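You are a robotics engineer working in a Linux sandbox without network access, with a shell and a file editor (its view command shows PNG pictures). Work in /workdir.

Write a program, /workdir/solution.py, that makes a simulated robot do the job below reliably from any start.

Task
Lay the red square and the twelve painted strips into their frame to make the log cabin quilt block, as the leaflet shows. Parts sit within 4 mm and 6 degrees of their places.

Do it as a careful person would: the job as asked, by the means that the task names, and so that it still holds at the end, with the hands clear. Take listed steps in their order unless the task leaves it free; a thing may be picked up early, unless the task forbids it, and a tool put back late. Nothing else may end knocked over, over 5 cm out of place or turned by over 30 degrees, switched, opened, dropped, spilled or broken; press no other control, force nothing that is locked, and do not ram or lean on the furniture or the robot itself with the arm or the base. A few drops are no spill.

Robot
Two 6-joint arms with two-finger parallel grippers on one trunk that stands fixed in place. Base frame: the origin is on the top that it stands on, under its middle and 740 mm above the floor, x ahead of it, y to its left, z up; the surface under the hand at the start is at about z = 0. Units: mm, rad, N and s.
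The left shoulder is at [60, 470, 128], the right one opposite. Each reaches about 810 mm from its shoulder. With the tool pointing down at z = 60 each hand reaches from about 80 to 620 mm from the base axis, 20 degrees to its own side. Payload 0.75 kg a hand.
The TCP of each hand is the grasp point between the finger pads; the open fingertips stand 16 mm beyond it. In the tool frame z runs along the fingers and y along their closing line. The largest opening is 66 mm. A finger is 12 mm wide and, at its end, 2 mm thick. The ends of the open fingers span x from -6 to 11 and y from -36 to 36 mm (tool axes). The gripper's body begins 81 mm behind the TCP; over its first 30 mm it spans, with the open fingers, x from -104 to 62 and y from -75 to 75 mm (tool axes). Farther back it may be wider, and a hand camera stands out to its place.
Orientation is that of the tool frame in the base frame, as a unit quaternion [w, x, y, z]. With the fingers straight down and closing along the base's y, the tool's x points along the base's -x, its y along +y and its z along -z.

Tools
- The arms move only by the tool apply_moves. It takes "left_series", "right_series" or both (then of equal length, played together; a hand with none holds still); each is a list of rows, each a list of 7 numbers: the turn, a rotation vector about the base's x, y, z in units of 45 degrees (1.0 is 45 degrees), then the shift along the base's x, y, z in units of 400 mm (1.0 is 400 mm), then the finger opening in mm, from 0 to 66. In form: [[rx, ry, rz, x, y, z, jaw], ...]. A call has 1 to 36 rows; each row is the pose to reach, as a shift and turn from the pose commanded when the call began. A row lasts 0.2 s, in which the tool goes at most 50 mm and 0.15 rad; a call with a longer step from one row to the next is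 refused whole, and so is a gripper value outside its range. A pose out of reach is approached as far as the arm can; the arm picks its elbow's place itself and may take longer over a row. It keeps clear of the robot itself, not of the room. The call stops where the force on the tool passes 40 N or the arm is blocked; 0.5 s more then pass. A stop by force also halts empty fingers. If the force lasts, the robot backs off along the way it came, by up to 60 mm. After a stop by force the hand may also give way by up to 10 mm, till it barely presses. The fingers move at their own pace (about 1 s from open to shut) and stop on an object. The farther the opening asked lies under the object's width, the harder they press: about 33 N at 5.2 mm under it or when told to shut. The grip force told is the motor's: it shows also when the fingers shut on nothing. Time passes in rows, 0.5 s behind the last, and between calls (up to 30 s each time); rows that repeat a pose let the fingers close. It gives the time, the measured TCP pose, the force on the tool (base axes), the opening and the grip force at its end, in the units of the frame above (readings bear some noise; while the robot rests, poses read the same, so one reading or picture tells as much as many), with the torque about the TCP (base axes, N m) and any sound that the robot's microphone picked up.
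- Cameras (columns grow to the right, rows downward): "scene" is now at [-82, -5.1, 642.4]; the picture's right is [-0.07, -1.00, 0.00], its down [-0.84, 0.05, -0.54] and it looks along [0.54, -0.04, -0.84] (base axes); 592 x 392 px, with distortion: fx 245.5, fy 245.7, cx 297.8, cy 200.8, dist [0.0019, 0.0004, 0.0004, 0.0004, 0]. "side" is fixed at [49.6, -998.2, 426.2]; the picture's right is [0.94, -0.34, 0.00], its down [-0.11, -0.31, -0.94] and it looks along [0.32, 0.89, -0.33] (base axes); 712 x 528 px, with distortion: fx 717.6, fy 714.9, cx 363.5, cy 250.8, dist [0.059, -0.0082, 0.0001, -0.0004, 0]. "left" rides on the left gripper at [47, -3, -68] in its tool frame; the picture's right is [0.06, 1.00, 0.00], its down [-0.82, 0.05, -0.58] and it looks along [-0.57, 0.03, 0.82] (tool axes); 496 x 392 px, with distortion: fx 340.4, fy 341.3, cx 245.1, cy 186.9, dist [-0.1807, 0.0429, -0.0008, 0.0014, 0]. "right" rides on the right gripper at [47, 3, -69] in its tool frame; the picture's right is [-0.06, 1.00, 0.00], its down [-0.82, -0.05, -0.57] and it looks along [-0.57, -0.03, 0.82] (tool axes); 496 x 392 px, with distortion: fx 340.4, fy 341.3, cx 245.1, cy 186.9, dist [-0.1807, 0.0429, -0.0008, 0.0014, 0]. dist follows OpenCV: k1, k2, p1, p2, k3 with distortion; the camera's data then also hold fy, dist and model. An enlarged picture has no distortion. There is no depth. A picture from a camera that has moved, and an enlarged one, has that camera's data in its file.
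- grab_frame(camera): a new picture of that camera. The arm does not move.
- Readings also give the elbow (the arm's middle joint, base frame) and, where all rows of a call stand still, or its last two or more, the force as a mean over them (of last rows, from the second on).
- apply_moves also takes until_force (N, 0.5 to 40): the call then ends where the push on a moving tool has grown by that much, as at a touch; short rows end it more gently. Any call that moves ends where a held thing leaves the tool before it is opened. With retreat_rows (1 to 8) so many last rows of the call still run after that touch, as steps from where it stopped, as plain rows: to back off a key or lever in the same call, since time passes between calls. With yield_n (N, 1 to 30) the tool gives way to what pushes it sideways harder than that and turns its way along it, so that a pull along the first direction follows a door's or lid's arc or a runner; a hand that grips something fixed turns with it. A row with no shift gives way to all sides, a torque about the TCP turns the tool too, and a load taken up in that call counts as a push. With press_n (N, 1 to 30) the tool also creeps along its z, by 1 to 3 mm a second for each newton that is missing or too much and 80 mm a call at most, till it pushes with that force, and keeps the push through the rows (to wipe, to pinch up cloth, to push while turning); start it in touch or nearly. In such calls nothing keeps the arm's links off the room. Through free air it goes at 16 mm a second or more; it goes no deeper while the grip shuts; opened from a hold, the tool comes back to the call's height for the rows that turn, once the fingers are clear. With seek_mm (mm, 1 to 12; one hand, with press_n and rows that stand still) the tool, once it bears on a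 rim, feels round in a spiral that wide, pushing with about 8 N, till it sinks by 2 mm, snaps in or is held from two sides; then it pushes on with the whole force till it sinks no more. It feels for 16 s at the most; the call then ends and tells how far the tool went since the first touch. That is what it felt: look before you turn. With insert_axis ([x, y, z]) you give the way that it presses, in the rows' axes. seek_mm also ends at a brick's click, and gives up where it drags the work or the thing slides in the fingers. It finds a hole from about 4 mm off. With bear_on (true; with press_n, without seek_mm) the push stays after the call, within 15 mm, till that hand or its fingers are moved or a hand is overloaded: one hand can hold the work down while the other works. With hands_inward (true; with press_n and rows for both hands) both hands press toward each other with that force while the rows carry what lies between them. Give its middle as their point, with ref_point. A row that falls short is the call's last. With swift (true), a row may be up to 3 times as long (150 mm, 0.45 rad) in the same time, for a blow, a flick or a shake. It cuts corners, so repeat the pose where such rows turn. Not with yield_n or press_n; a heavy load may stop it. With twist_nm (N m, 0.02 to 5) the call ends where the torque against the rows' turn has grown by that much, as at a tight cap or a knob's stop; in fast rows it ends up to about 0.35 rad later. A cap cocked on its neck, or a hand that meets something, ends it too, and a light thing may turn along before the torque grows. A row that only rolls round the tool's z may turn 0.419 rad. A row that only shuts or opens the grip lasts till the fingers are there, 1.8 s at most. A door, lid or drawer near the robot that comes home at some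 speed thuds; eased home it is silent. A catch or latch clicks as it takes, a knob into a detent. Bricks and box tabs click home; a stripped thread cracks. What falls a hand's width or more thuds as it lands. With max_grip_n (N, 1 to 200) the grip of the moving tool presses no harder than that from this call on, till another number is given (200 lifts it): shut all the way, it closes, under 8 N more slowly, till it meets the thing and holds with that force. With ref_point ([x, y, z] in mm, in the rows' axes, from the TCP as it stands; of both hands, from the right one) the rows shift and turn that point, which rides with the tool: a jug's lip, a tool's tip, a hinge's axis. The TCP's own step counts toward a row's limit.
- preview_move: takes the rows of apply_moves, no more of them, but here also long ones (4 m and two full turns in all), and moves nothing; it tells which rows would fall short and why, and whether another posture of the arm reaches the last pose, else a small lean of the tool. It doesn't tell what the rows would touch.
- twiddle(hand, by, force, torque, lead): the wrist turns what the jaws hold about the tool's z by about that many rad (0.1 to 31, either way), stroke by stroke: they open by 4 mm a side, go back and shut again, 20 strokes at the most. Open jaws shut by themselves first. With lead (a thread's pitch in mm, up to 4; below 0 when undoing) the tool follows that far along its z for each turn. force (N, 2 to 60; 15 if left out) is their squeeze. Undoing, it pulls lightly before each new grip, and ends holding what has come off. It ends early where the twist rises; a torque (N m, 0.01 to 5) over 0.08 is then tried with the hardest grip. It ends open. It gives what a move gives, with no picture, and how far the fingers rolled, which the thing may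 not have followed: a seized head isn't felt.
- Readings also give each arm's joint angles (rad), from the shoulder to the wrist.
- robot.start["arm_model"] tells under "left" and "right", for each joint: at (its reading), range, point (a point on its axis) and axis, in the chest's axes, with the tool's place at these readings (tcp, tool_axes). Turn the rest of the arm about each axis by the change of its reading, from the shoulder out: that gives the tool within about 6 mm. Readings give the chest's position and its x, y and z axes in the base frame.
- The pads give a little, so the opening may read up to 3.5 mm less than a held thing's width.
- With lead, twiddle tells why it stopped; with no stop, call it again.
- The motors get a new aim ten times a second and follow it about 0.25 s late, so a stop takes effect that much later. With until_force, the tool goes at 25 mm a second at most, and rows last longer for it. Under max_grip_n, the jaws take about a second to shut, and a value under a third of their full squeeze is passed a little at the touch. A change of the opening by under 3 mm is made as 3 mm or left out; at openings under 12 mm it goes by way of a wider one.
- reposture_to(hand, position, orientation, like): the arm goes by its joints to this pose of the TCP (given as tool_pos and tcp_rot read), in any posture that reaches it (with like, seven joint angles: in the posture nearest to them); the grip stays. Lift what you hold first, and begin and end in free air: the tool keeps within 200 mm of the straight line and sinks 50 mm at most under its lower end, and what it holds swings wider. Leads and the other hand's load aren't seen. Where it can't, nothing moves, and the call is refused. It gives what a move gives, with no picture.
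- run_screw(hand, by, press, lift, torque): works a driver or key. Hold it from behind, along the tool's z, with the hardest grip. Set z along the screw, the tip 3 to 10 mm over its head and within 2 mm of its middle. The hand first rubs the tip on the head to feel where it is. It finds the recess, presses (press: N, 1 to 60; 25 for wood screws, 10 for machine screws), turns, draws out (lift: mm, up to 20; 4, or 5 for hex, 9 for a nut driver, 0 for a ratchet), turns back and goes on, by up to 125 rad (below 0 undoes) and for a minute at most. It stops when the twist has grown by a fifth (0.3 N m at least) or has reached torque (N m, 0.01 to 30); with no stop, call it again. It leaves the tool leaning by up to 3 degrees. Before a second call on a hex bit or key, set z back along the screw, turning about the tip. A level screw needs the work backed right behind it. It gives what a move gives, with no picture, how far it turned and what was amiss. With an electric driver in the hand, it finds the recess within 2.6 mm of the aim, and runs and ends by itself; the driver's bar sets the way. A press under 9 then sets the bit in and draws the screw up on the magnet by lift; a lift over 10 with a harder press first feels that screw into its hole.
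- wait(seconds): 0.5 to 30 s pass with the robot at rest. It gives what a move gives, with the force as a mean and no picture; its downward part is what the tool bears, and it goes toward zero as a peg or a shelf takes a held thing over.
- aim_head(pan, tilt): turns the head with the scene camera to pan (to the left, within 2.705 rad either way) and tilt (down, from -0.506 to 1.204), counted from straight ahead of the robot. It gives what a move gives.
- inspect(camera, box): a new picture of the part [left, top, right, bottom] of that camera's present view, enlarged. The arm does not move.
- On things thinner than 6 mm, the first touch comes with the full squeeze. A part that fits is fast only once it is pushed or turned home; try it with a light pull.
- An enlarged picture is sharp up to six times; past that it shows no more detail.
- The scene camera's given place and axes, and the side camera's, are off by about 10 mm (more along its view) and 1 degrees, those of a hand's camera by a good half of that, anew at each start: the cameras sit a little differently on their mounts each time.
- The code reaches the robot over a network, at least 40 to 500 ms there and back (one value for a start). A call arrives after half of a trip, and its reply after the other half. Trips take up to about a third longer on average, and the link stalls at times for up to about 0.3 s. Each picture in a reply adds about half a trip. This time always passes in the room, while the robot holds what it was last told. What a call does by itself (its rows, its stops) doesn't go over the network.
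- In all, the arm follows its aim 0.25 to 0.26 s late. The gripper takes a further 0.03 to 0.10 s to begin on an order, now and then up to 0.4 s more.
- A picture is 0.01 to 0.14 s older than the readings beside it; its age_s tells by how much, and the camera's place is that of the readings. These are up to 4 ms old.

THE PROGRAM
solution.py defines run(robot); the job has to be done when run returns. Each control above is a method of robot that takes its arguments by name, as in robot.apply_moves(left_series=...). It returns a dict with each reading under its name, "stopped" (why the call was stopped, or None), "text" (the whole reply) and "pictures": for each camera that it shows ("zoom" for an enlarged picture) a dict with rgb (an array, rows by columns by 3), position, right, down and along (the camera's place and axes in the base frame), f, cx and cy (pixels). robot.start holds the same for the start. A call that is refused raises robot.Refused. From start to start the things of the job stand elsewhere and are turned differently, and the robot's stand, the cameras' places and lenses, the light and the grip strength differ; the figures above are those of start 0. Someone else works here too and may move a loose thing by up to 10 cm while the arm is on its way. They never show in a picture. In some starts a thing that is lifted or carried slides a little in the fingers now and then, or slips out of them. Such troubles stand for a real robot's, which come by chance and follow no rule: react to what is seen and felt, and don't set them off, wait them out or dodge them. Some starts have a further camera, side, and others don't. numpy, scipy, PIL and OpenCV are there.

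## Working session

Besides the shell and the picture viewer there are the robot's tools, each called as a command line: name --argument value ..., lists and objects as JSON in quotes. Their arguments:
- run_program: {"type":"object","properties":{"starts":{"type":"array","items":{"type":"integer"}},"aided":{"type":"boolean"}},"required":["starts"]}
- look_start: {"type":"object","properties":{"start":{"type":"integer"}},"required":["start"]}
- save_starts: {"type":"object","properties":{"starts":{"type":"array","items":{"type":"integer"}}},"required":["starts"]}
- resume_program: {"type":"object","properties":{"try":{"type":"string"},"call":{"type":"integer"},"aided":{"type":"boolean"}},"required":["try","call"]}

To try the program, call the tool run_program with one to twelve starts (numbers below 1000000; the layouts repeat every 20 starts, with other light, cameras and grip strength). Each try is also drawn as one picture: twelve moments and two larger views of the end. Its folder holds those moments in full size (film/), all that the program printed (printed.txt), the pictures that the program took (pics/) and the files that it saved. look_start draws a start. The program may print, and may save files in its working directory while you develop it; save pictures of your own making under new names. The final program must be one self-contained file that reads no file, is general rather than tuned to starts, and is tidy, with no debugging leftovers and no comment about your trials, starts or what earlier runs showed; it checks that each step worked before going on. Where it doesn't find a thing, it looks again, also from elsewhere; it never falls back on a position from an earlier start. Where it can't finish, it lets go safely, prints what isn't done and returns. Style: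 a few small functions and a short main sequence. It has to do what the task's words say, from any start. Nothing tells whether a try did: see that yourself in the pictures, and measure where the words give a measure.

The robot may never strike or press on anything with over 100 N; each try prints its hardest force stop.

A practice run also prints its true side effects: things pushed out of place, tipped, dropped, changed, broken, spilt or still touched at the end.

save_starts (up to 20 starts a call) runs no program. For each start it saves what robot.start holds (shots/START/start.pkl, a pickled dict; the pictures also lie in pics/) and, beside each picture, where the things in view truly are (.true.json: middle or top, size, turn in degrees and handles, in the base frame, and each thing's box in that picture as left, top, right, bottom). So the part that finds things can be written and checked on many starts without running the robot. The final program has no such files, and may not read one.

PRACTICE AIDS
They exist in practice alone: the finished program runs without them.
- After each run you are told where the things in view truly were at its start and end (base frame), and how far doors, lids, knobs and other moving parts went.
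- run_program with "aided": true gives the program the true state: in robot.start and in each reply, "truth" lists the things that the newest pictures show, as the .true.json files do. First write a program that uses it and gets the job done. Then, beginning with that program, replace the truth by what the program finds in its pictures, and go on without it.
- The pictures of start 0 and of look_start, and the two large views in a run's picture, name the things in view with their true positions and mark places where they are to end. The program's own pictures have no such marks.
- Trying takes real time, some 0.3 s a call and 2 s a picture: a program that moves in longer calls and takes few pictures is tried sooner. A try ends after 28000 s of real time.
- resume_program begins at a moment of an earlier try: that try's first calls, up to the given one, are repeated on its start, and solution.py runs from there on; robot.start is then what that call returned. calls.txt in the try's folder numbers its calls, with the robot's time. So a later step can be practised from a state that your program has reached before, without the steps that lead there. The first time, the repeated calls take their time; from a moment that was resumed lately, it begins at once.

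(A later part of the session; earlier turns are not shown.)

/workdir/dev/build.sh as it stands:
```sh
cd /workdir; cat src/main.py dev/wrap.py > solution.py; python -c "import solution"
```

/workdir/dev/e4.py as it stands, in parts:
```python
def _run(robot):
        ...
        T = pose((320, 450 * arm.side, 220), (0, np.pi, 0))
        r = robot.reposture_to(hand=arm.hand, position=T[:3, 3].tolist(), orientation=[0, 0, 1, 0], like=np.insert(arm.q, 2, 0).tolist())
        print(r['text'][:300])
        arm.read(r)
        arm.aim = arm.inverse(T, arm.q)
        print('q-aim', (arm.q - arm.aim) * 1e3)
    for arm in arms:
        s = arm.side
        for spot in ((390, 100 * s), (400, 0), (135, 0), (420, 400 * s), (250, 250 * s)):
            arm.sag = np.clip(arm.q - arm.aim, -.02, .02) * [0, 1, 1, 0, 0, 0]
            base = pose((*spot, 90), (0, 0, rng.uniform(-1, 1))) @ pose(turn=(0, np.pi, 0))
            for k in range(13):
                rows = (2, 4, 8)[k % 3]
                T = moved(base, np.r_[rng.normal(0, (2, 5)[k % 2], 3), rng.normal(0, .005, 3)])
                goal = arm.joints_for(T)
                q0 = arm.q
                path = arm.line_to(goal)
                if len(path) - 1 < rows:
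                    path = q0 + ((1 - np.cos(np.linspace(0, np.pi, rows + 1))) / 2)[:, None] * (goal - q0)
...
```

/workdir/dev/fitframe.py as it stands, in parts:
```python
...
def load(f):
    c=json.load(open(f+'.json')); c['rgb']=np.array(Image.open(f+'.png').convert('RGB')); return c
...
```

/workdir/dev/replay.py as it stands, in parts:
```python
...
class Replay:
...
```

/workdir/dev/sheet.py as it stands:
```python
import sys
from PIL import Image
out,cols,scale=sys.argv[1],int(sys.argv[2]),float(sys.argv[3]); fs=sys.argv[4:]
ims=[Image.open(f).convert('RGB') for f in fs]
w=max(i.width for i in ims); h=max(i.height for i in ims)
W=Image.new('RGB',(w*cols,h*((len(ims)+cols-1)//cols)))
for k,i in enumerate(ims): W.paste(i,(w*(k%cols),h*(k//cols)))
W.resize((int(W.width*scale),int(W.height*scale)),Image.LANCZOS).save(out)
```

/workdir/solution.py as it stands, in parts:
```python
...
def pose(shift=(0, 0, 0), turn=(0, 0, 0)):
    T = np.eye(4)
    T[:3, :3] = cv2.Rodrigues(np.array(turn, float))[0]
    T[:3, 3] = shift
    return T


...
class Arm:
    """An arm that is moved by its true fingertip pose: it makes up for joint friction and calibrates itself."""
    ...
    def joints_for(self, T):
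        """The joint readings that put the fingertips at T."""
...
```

run_program --starts '[0,13]' --aided true

```text
start 0: the program ran to its end; ended at 65 s after 32 calls; force stops 0; side effects: none; picture: runs/010_start0/film.png
truly, at the start (base frame, mm): quilt block frame middle [390.0, -90.0, 23.0], turned 90.0 degrees; center square middle [280.0, 235.0, 21.0], turned 137.0 degrees; short cream strip middle [294.0, -331.0, 21.0], turned -93.0 degrees; long cream strip middle [253.0, 299.0, 21.0], turned 164.0 degrees; short teal strip middle [203.0, -69.0, 21.0], turned -32.0 degrees; long teal strip middle [461.0, -518.0, 21.0], turned 39.0 degrees; short yellow strip middle [495.0, 76.0, 21.0], turned -22.0 degrees; long yellow strip middle [334.0, -265.0, 21.0], turned -90.0 degrees; short blue strip middle [435.0, 135.0, 21.0], turned -178.0 degrees; long blue strip middle [400.0, -375.0, 21.0], turned -167.0 degrees; short pink strip middle [479.0, 218.0, 21.0], turned -49.0 degrees; long pink strip middle [450.0, -315.0, 21.0], turned 179.0 degrees; short purple strip middle [348.0, 332.0, 21.0], turned 99.0 degrees; long purple strip middle [405.0, -425.0, 21.0], turned 179.0 degrees; barn quilt project board middle [375.0, -90.0, 7.0], turned -90.0 degrees; log cabin leaflet middle [690.0, -90.0, 133.0], turned -90.0 degrees
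truly, at the end (base frame, mm): quilt block frame middle [390.0, -90.0, 23.0], turned 90.0 degrees; center square middle [280.0, 235.0, 21.0], turned 137.0 degrees; short cream strip middle [294.0, -331.0, 21.0], turned -93.0 degrees; long cream strip middle [253.0, 299.0, 21.0], turned 164.0 degrees; short teal strip middle [203.0, -69.0, 21.0], turned -32.0 degrees; long teal strip middle [461.0, -518.0, 21.0], turned 39.0 degrees; short yellow strip middle [495.0, 76.0, 21.0], turned -22.0 degrees; long yellow strip middle [334.0, -265.0, 21.0], turned -90.0 degrees; short blue strip middle [435.0, 135.0, 21.0], turned -178.0 degrees; long blue strip middle [400.0, -375.0, 21.0], turned -167.0 degrees; short pink strip middle [479.0, 218.0, 21.0], turned -49.0 degrees; long pink strip middle [450.0, -315.0, 21.0], turned 179.0 degrees; short purple strip middle [348.0, 332.0, 21.0], turned 99.0 degrees; long purple strip middle [405.0, -425.0, 21.0], turned 179.0 degrees; barn quilt project board middle [375.0, -90.0, 7.0], turned -90.0 degrees; dress form middle [650.0, 620.0, 424.0], turned to -0.0 degrees (shut 0.0, open 360.0)
truly, parts that move: dress form turns from 0 (shut) to 360 (open) degrees: -0 at the start, -0 to -0 on the way, -0 at the end
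t: 7.6
left_tool_pos: [324.4, 453.4, 240.7]
left_tcp_rot: [0.004, -0.001, 1.0, 0.0]
left_wrist_force: [4.7, -2.1, 2.9]
left_ft_torque: [0.03, 0.08, 0.07]
left_width: 65.9
left_gripper_force: 0.0
left_joint angles: [0.063, -0.314, 0.0, 1.857, -0.002, 1.592, 0.063]
left_elbow: [24.0, 472.0, 432.0]
rig
q-aim [-6.9  4.6 -3.   0.5  6.4 -8.9]
t: 8.7
left_tool_pos: [320.1, 451.7, 216.3]
left_tcp_rot: [-0.006, -0.001, 1.0, 0.001]
left_wrist_force: [4.4, 1.5, 2.5]
left_ft_torque: [0.0, 0.08, -0.08]
left_width: 65.9
left_gripper_force: 0.1
left_joint angles: [0.072, -0.316, 0.0, 1.937, -0.002, 1.532, 0.072]
left_elbow: [24.0, 473.1, 431.8]
r
q-aim [-5.7  8.5  5.  -1.1 -1.4 -3.6]
Traceback (most recent call last):
  File "solution.py", line 914, in run
    _run(rec)
    ~~~~^^^^^
  File "solution.py", line 949, in _run
    arm.play([*aims, aims[-1]])
    ~~~~~~~~^^^^^^^^^^^^^^^^^^^
  File "solution.py", line 505, in play
    reply = self.robot.apply_moves(**{self.hand + '_series': rows})
  File "solution.py", line 866, in call
    r = getattr(s.robot, name)(**kw)
Refused: row 2 steps farther than a row can; nothing moved
[31 65s] cpu 0.33214959699999996

start 13: the program ran to its end; ended at 158 s after 84 calls; force stops 0; side effects: none; picture: runs/010_start13/film.png
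truly, at the start (base frame, mm): quilt block frame middle [390.0, -90.0, 23.0], turned 90.0 degrees; center square middle [210.0, 197.0, 21.0], turned 78.0 degrees; short cream strip middle [209.0, -175.0, 21.0], turned -166.0 degrees; long cream strip middle [217.0, 117.0, 21.0], turned 112.0 degrees; short teal strip middle [191.0, -313.0, 21.0], turned -171.0 degrees; long teal strip middle [397.0, -526.0, 21.0], turned -57.0 degrees; short yellow strip middle [476.0, 121.0, 21.0], turned 49.0 degrees; long yellow strip middle [522.0, -6.0, 21.0], turned 88.0 degrees; short blue strip middle [322.0, 188.0, 21.0], turned 175.0 degrees; long blue strip middle [440.0, -370.0, 21.0], turned -178.0 degrees; short pink strip middle [501.0, 253.0, 21.0], turned 30.0 degrees; long pink strip middle [450.0, -315.0, 21.0], turned 179.0 degrees; short purple strip middle [333.0, 264.0, 21.0], turned -173.0 degrees; long purple strip middle [330.0, -468.0, 21.0], turned -94.0 degrees; barn quilt project board middle [375.0, -90.0, 7.0], turned -90.0 degrees; red cloth weight middle [663.0, 238.0, 50.0], turned 90.0 degrees
truly, at the end (base frame, mm): quilt block frame middle [390.0, -90.0, 23.0], turned 90.0 degrees; center square middle [210.0, 197.0, 21.0], turned 78.0 degrees; short cream strip middle [209.0, -175.0, 21.0], turned -166.0 degrees; long cream strip middle [217.0, 117.0, 21.0], turned 112.0 degrees; short teal strip middle [191.0, -313.0, 21.0], turned -171.0 degrees; long teal strip middle [397.0, -526.0, 21.0], turned -57.0 degrees; short yellow strip middle [476.0, 121.0, 21.0], turned 49.0 degrees; long yellow strip middle [522.0, -6.0, 21.0], turned 88.0 degrees; short blue strip middle [322.0, 188.0, 21.0], turned 175.0 degrees; long blue strip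 middle [440.0, -370.0, 21.0], turned -178.0 degrees; short pink strip middle [501.0, 253.0, 21.0], turned 30.0 degrees; long pink strip middle [450.0, -315.0, 21.0], turned 179.0 degrees; short purple strip middle [333.0, 264.0, 21.0], turned -173.0 degrees; long purple strip middle [330.0, -468.0, 21.0], turned -94.0 degrees; barn quilt project board middle [375.0, -90.0, 7.0], turned -90.0 degrees; red cloth weight middle [663.0, 238.0, 50.0], turned 90.0 degrees
truly, parts that move: dress form turns from 0 (shut) to 360 (open) degrees: -0 at the start, -0 to -0 on the way, -0 at the end
t: 7.3
left_tool_pos: [322.5, 452.7, 241.6]
left_tcp_rot: [0.004, 0.001, 1.0, -0.002]
left_wrist_force: [4.0, -1.2, 2.8]
left_ft_torque: [0.04, -0.04, 0.07]
left_width: 66.0
left_gripper_force: 0.1
left_joint angles: [0.065, -0.323, 0.0, 1.861, 0.002, 1.595, 0.061]
left_elbow: [21.0, 472.2, 431.0]
r
q-aim [-3.5  0.2  3.5  0.3  0.3 -5.5]
t: 8.2
left_tool_pos: [319.6, 451.3, 219.7]
left_tcp_rot: [-0.003, 0.0, 1.0, -0.001]
left_wrist_force: [0.5, 0.4, 2.7]
left_ft_torque: [-0.01, 0.07, -0.08]
left_width: 66.0
left_gripper_force: 0.0
left_joint angles: [0.07, -0.321, 0.0, 1.932, 0.002, 1.538, 0.07]
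left_elbow: [21.7, 473.0, 431.0]
righ
q-aim [-6.7  2.3 -1.   2.4  4.5 -6.8]
Traceback (most recent call last):
  File "solution.py", line 914, in run
    _run(rec)
    ~~~~^^^^^
  File "solution.py", line 949, in _run
    arm.play([*aims, aims[-1]])
    ~~~~~~~~^^^^^^^^^^^^^^^^^^^
  File "solution.py", line 505, in play
    reply = self.robot.apply_moves(**{self.hand + '_series': rows})
  File "solution.py", line 866, in call
    r = getattr(s.robot, name)(**kw)
Refused: row 9 steps farther than a row can; nothing moved
[83 158s] cpu 0.60699706
```

```bash
cd /workdir && sed -i 's/for spot in ((390, 100 \* s), (400, 0), (135, 0)/for spot in ((390, 100 * s), (390, 30 * s), (135, 0)/; s/pose((\*spot, 90)/pose((*spot, 72)/; /print(r\[.text/d' dev/e4.py && sh dev/build.sh; cat dev/e4.py >> solution.py; python - <<'E'
import sys; sys.path[:0]=['/workdir','/workdir/dev']
import solution as S, numpy as np
from replay import *
r=Replay('009_start0'); a=S.Arm(r,'right')
for spot in ((390,-100),(390,-30),(400,0),(135,0),(420,-400)):
    T=S.pose((*spot,72),(0,np.pi,0)); print(spot,a.joints_for(T).round(2).tolist())
E
```

```text
(390, -100) [0.84, 0.54, 1.25, 0.0, 1.35, 0.84]
(390, -30) [0.92, 0.77, 0.84, 0.0, 1.53, 0.92]
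(400, 0) [0.94, 1.03, 0.36, 0.0, 1.76, 0.94]
(135, 0) [1.41, 0.46, 1.38, 0.0, 1.3, 1.4]
(420, -400) [0.19, 0.13, 1.88, 0.0, 1.13, 0.19]
```

run_program --starts '[20,33]' --aided true

```text
start 20: the program ran to its end; ended at 264 s after 136 calls; force stops 0; side effects: none; picture: runs/011_start20/film.png
truly, at the start (base frame, mm): quilt block frame middle [390.0, -90.0, 23.0], turned 90.0 degrees; center square middle [280.0, 235.0, 21.0], turned 137.0 degrees; short cream strip middle [294.0, -331.0, 21.0], turned -93.0 degrees; long cream strip middle [253.0, 299.0, 21.0], turned 164.0 degrees; short teal strip middle [203.0, -69.0, 21.0], turned -32.0 degrees; long teal strip middle [461.0, -518.0, 21.0], turned 39.0 degrees; short yellow strip middle [495.0, 76.0, 21.0], turned -22.0 degrees; long yellow strip middle [334.0, -265.0, 21.0], turned -90.0 degrees; short blue strip middle [435.0, 135.0, 21.0], turned -178.0 degrees; long blue strip middle [400.0, -375.0, 21.0], turned -167.0 degrees; short pink strip middle [479.0, 218.0, 21.0], turned -49.0 degrees; long pink strip middle [450.0, -315.0, 21.0], turned 179.0 degrees; short purple strip middle [348.0, 332.0, 21.0], turned 99.0 degrees; long purple strip middle [405.0, -425.0, 21.0], turned 179.0 degrees; barn quilt project board middle [375.0, -90.0, 7.0], turned -90.0 degrees; log cabin leaflet middle [690.0, -90.0, 133.0], turned -90.0 degrees
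truly, at the end (base frame, mm): quilt block frame middle [390.0, -90.0, 23.0], turned 90.0 degrees; center square middle [280.0, 235.0, 21.0], turned 137.0 degrees; short cream strip middle [294.0, -331.0, 21.0], turned -93.0 degrees; long cream strip middle [253.0, 299.0, 21.0], turned 164.0 degrees; short teal strip middle [203.0, -69.0, 21.0], turned -32.0 degrees; long teal strip middle [461.0, -518.0, 21.0], turned 39.0 degrees; short yellow strip middle [495.0, 76.0, 21.0], turned -22.0 degrees; long yellow strip middle [334.0, -265.0, 21.0], turned -90.0 degrees; short blue strip middle [435.0, 135.0, 21.0], turned -178.0 degrees; long blue strip middle [400.0, -375.0, 21.0], turned -167.0 degrees; short pink strip middle [479.0, 218.0, 21.0], turned -49.0 degrees; long pink strip middle [450.0, -315.0, 21.0], turned 179.0 degrees; short purple strip middle [348.0, 332.0, 21.0], turned 99.0 degrees; long purple strip middle [405.0, -425.0, 21.0], turned 179.0 degrees; dress form middle [650.0, 620.0, 424.0], turned to -0.0 degrees (shut 0.0, open 360.0); barn quilt project board middle [375.0, -90.0, 7.0], turned -90.0 degrees
truly, parts that move: dress form turns from 0 (shut) to 360 (open) degrees: -0 at the start, -0 to -0 on the way, -0 at the end
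q-aim [-7.4  5.6 -1.2 -1.3  5.7 -5.3]
q-aim [-5.7  8.2 -0.8 -1.1  4.7  0.4]
[136 264s] cpu 0.8648222350000001

start 33: the program ran to its end; ended at 275 s after 136 calls; force stops 0; side effects: none; picture: runs/011_start33/film.png
truly, at the start (base frame, mm): quilt block frame middle [390.0, -90.0, 23.0], turned 90.0 degrees; center square middle [210.0, 197.0, 21.0], turned 78.0 degrees; short cream strip middle [209.0, -175.0, 21.0], turned -166.0 degrees; long cream strip middle [217.0, 117.0, 21.0], turned 112.0 degrees; short teal strip middle [191.0, -313.0, 21.0], turned -171.0 degrees; long teal strip middle [397.0, -526.0, 21.0], turned -57.0 degrees; short yellow strip middle [476.0, 121.0, 21.0], turned 49.0 degrees; long yellow strip middle [522.0, -6.0, 21.0], turned 88.0 degrees; short blue strip middle [322.0, 188.0, 21.0], turned 175.0 degrees; long blue strip middle [440.0, -370.0, 21.0], turned -178.0 degrees; short pink strip middle [501.0, 253.0, 21.0], turned 30.0 degrees; long pink strip middle [450.0, -315.0, 21.0], turned 179.0 degrees; short purple strip middle [333.0, 264.0, 21.0], turned -173.0 degrees; long purple strip middle [330.0, -468.0, 21.0], turned -94.0 degrees; barn quilt project board middle [375.0, -90.0, 7.0], turned -90.0 degrees; red cloth weight middle [663.0, 238.0, 50.0], turned 90.0 degrees
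truly, at the end (base frame, mm): quilt block frame middle [390.0, -90.0, 23.0], turned 90.0 degrees; center square middle [210.0, 197.0, 21.0], turned 78.0 degrees; short cream strip middle [209.0, -175.0, 21.0], turned -166.0 degrees; long cream strip middle [217.0, 117.0, 21.0], turned 112.0 degrees; short teal strip middle [191.0, -313.0, 21.0], turned -171.0 degrees; long teal strip middle [397.0, -526.0, 21.0], turned -57.0 degrees; short yellow strip middle [476.0, 121.0, 21.0], turned 49.0 degrees; long yellow strip middle [522.0, -6.0, 21.0], turned 88.0 degrees; short blue strip middle [322.0, 188.0, 21.0], turned 175.0 degrees; long blue strip middle [440.0, -370.0, 21.0], turned -178.0 degrees; short pink strip middle [501.0, 253.0, 21.0], turned 30.0 degrees; long pink strip middle [450.0, -315.0, 21.0], turned 179.0 degrees; short purple strip middle [333.0, 264.0, 21.0], turned -173.0 degrees; long purple strip middle [330.0, -468.0, 21.0], turned -94.0 degrees; dress form middle [650.0, 620.0, 424.0], turned to -0.0 degrees (shut 0.0, open 360.0); barn quilt project board middle [375.0, -90.0, 7.0], turned -90.0 degrees
truly, parts that move: dress form turns from 0 (shut) to 360 (open) degrees: -0 at the start, -0 to -0 on the way, -0 at the end
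q-aim [-7.   6.5  1.4  0.6  0.1 -5.1]
q-aim [-6.7  7.5 -0.1  0.8  4.6 -6.8]
[136 275s] cpu 0.8782240109999999
```

```bash
cd /workdir && cat > dev/c5.py <<'E'
import pickle,numpy as np
np.set_printoptions(precision=1,suppress=True,linewidth=200)
for run in ('011_start20','011_start33'):
    D=pickle.load(open(f'/workdir/runs/{run}/out.pkl','rb'))
    R={2:[],4:[],8:[]}
    for hand in ('right','left'):
        for spot in sorted({d['spot'] for d in D if d['hand']==hand}):
            G=[d for d in D if d['hand']==hand and d['spot']==spot]
            e=np.array([((d['q']+d['qr'])/2-d['aim'])*1e3 for d in G]); w=np.array([d['way'] for d in G]); dq=np.array([(d['goal']-d['q0'])*1e3 for d in G])
            sag=[];band=[];res=np.full(e.shape,np.nan)
            for j in range(6):
                m=(abs(dq[:,j])>4)
                A=np.c_[np.ones(m.sum()),-w[m,j]]; x=np.linalg.lstsq(A,e[m,j],rcond=None)[0]; sag.append(x[0]);band.append(x[1]); res[m,j]=(e[m,j]-A@x)*w[m,j]
            print(run[-2:],hand[0],spot,G[0]['q'][1:3].round(1),'sag',np.array(sag),'band',np.array(band),'first',res[0])
            for d,r in zip(G[1:],res[1:]): R[(2,4,8)[d['k']%3]].append(r)
    for k in R: print(k,'overshoot',np.nanmean(R[k],0),'sd',np.nanstd(R[k],0))
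E
python dev/c5.py | sed -e 's/  */ /g'
```

```text
20 r (135, 0) [0.5 1.4] sag [ 0.1 19.8 10.4 0.4 1. 1.8] band [ 7.2 11.9 7.8 3.1 0.2 4.6] first [0.7 1.7 2.7 1.5 0. 3.1]
20 r (250, -250) [-0.1 2.2] sag [-0.4 11.6 6.9 0.5 0.2 -0.1] band [ 8.1 5.7 4. 2.2 -0. 6.3] first [-3.3 1.1 10.7 nan 2.7 5. ]
20 r (390, -100) [0.6 1.3] sag [-0.5 21.3 10. 0.5 0.7 -0.9] band [ 6.2 13.4 8.9 2.3 3.3 3.4] first [ 0.2 -0.9 -4.3 2.9 -2.7 1. ]
20 r (390, -30) [0.8 0.8] sag [ 1.3 19.4 14.4 -1.7 -0.7 1.4] band [ 6.7 14.6 7.7 1.3 1.1 5. ] first [ 0.5 -5.8 -13.7 3.5 -7.1 0.6]
20 r (420, -400) [0.1 1.9] sag [ 0.7 15.2 8.4 -0.7 1. 0.4] band [ 7.3 10.6 8.4 4.8 1.9 6.6] first [ 0.1 1.4 0.2 2.7 -1.7 10.1]
20 l (135, 0) [0.5 1.4] sag [ 0. 19.5 8.2 0.7 2.6 0.2] band [ 6. 12.2 8.8 1.7 4.2 5. ] first [ 0.1 -4.6 -6.7 nan -2.6 -3.2]
20 l (250, 250) [-0.1 2.2] sag [ 0.5 10.9 8. 0.4 -0.2 2.7] band [6. 9.1 7.8 1. 2.4 5.8] first [ 5.6 -3.8 -3.5 3.1 0.8 7.2]
20 l (390, 30) [0.8 0.9] sag [ 0.8 22.9 11.2 0.4 -1.1 -0.2] band [ 6. 12.7 6. 2.2 1.3 6.3] first [-1.2 -5.3 -9.2 -0.7 -2.8 -0.1]
20 l (390, 100) [0.5 1.3] sag [ 0.2 23.5 7.3 -1.2 1.5 0.1] band [ 5.9 13.9 8.6 3.8 3.6 4.8] first [ 0.8 4.9 1.6 3.7 -0.1 0.6]
20 l (420, 400) [0.1 1.9] sag [-1.3 13.1 9.3 -0.1 0.1 -2.1] band [6.7 9.4 5.5 2.3 0.9 6.7] first [-0.3 4.5 6.4 nan 5.5 -0.5]
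2 overshoot [-0.3 0.4 0.2 -0.6 0.1 -1. ] sd [1.4 3.9 5.6 1.5 4.2 2.2]
4 overshoot [ 0.2 0.1 0.1 -0.7 -0.1 0.4] sd [2. 2.6 4.2 2.2 2.4 3.1]
8 overshoot [ 0. -0.4 0.1 0.4 0.2 -0.2] sd [1.8 3. 4.9 1.9 3.6 3.1]
33 r (135, 0) [0.5 1.4] sag [-0.5 21. 7.9 1. 0.4 -0.3] band [ 6.2 12.6 7.1 0.9 0.7 3.6] first [0.1 0.1 1.8 nan 1. 0.4]
33 r (250, -250) [-0.1 2.2] sag [ 0.1 10.7 5.6 0.1 2.2 -0.8] band [6.6 8.6 5.9 1.4 2. 4.7] first [ 2.2 2.2 8.4 nan -1.7 2.2]
33 r (390, -100) [0.6 1.3] sag [ 1.9 21.8 6.9 -0.7 2.6 1.7] band [ 6. 13. 7.4 2.1 2.9 3.4] first [-1.4 1.2 -2.3 1.2 -1.7 2.6]
33 r (390, -30) [0.8 0.8] sag [ 0.8 24.9 8.2 1.7 1.4 0.5] band [ 6.6 13.8 7.9 4. 4. 4.8] first [ 1.4 -0.6 -2. 2.7 1.1 -4.5]
33 r (420, -400) [0.1 1.9] sag [-0. 14.6 7.7 1. 1.8 2.9] band [ 6.5 10.1 7.1 3.2 3.3 6.8] first [1.9 2. 1.4 2.1 2.8 3.2]
33 l (135, 0) [0.5 1.4] sag [ 0.2 20.4 10.2 -2.4 0. -0.8] band [ 5.6 13.3 8.3 4.8 3. 4.4] first [-1.3 1.1 2.7 nan 3.8 -0.4]
33 l (250, 250) [-0.1 2.2] sag [ 0.2 11.4 8.8 -0.3 -0.2 -0.5] band [5.7 9.1 8.2 3.8 3.5 4.4] first [-4. 0.1 3.6 1.1 4.1 -6.8]
33 l (390, 30) [0.8 0.9] sag [-0.1 22.7 9.1 0.3 0.8 -1.3] band [ 5. 13.9 6.7 4. 1.6 5. ] first [-0.5 -2.4 -6.5 2.9 -2.8 -1. ]
33 l (390, 100) [0.5 1.3] sag [ 0. 22. 7.6 1.8 2.9 -0.7] band [ 6.3 13.2 7.3 3.2 1.7 5.4] first [-1. -2.2 -3.7 2.5 -3.4 0. ]
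33 l (420, 400) [0.1 1.9] sag [ 0.9 14.7 9.6 -2.2 -0.9 1.7] band [5.8 9.6 6.7 2.6 1.3 5.6] first [-1.9 1.1 1.8 nan 4.4 1.2]
2 overshoot [ 0.2 -0.5 0.3 -0.4 0.5 0.3] sd [1.8 2.2 3.8 1.9 3.6 3.3]
4 overshoot [ 0.2 -0.1 0.4 0.1 0.5 0.7] sd [1.5 1.5 3. 2.1 3.2 3.4]
8 overshoot [-0.3 0.6 -1. -0.3 -1. -0.9] sd [1.7 2.6 3.9 2.2 3.4 3.2]
```

```bash
cd /workdir && ls runs/009_start0/pics | tail -8; python dev/sheet.py pics/s.png 1 2 $(ls runs/009_start0/pics/*zoom.png | tail -2 | head -1); awk '/^---/{s=$2} $0 !~ /^---/ && $(NF-2)!=0 {print s, $0}' all.txt
```

```text
480_right.json
480_right.png
482_zoom.json
482_zoom.png
483_zoom.json
483_zoom.png
484_zoom.json
484_zoom.png
1     long blue strip [341.0, -451.0, 11.0] [132.0, 22.0, 15.0] -2.0 90 [0.0, 22.0]
5     long teal strip [430.0, -539.0, 18.0] [88.0, 22.0, 15.0] 147.0 19 [-1.0, 36.0]
6     long pink strip [442.0, -533.0, 20.0] [154.0, 22.0, 15.0] 79.0 10 [0.0, 40.0]
6     short purple strip [341.0, 354.0, 20.0] [154.0, 22.0, 15.0] -90.0 10 [0.0, 40.0]
8     long teal strip [445.0, -535.0, 19.0] [88.0, 22.0, 15.0] 141.0 20 [-1.0, 39.0]
11     long pink strip [420.0, -542.0, 16.0] [154.0, 22.0, 15.0] -11.0 22 [-1.0, 33.0]
15     center square [181.0, 57.0, 19.0] [44.0, 44.0, 15.0] 81.0 32 [-1.0, 39.0]
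15     long teal strip [438.0, -536.0, 19.0] [88.0, 22.0, 15.0] -123.0 17 [0.0, 39.0]
17     long purple strip [452.0, -440.0, 17.0] [176.0, 22.0, 15.0] -10.0 22 [-1.0, 34.0]
```

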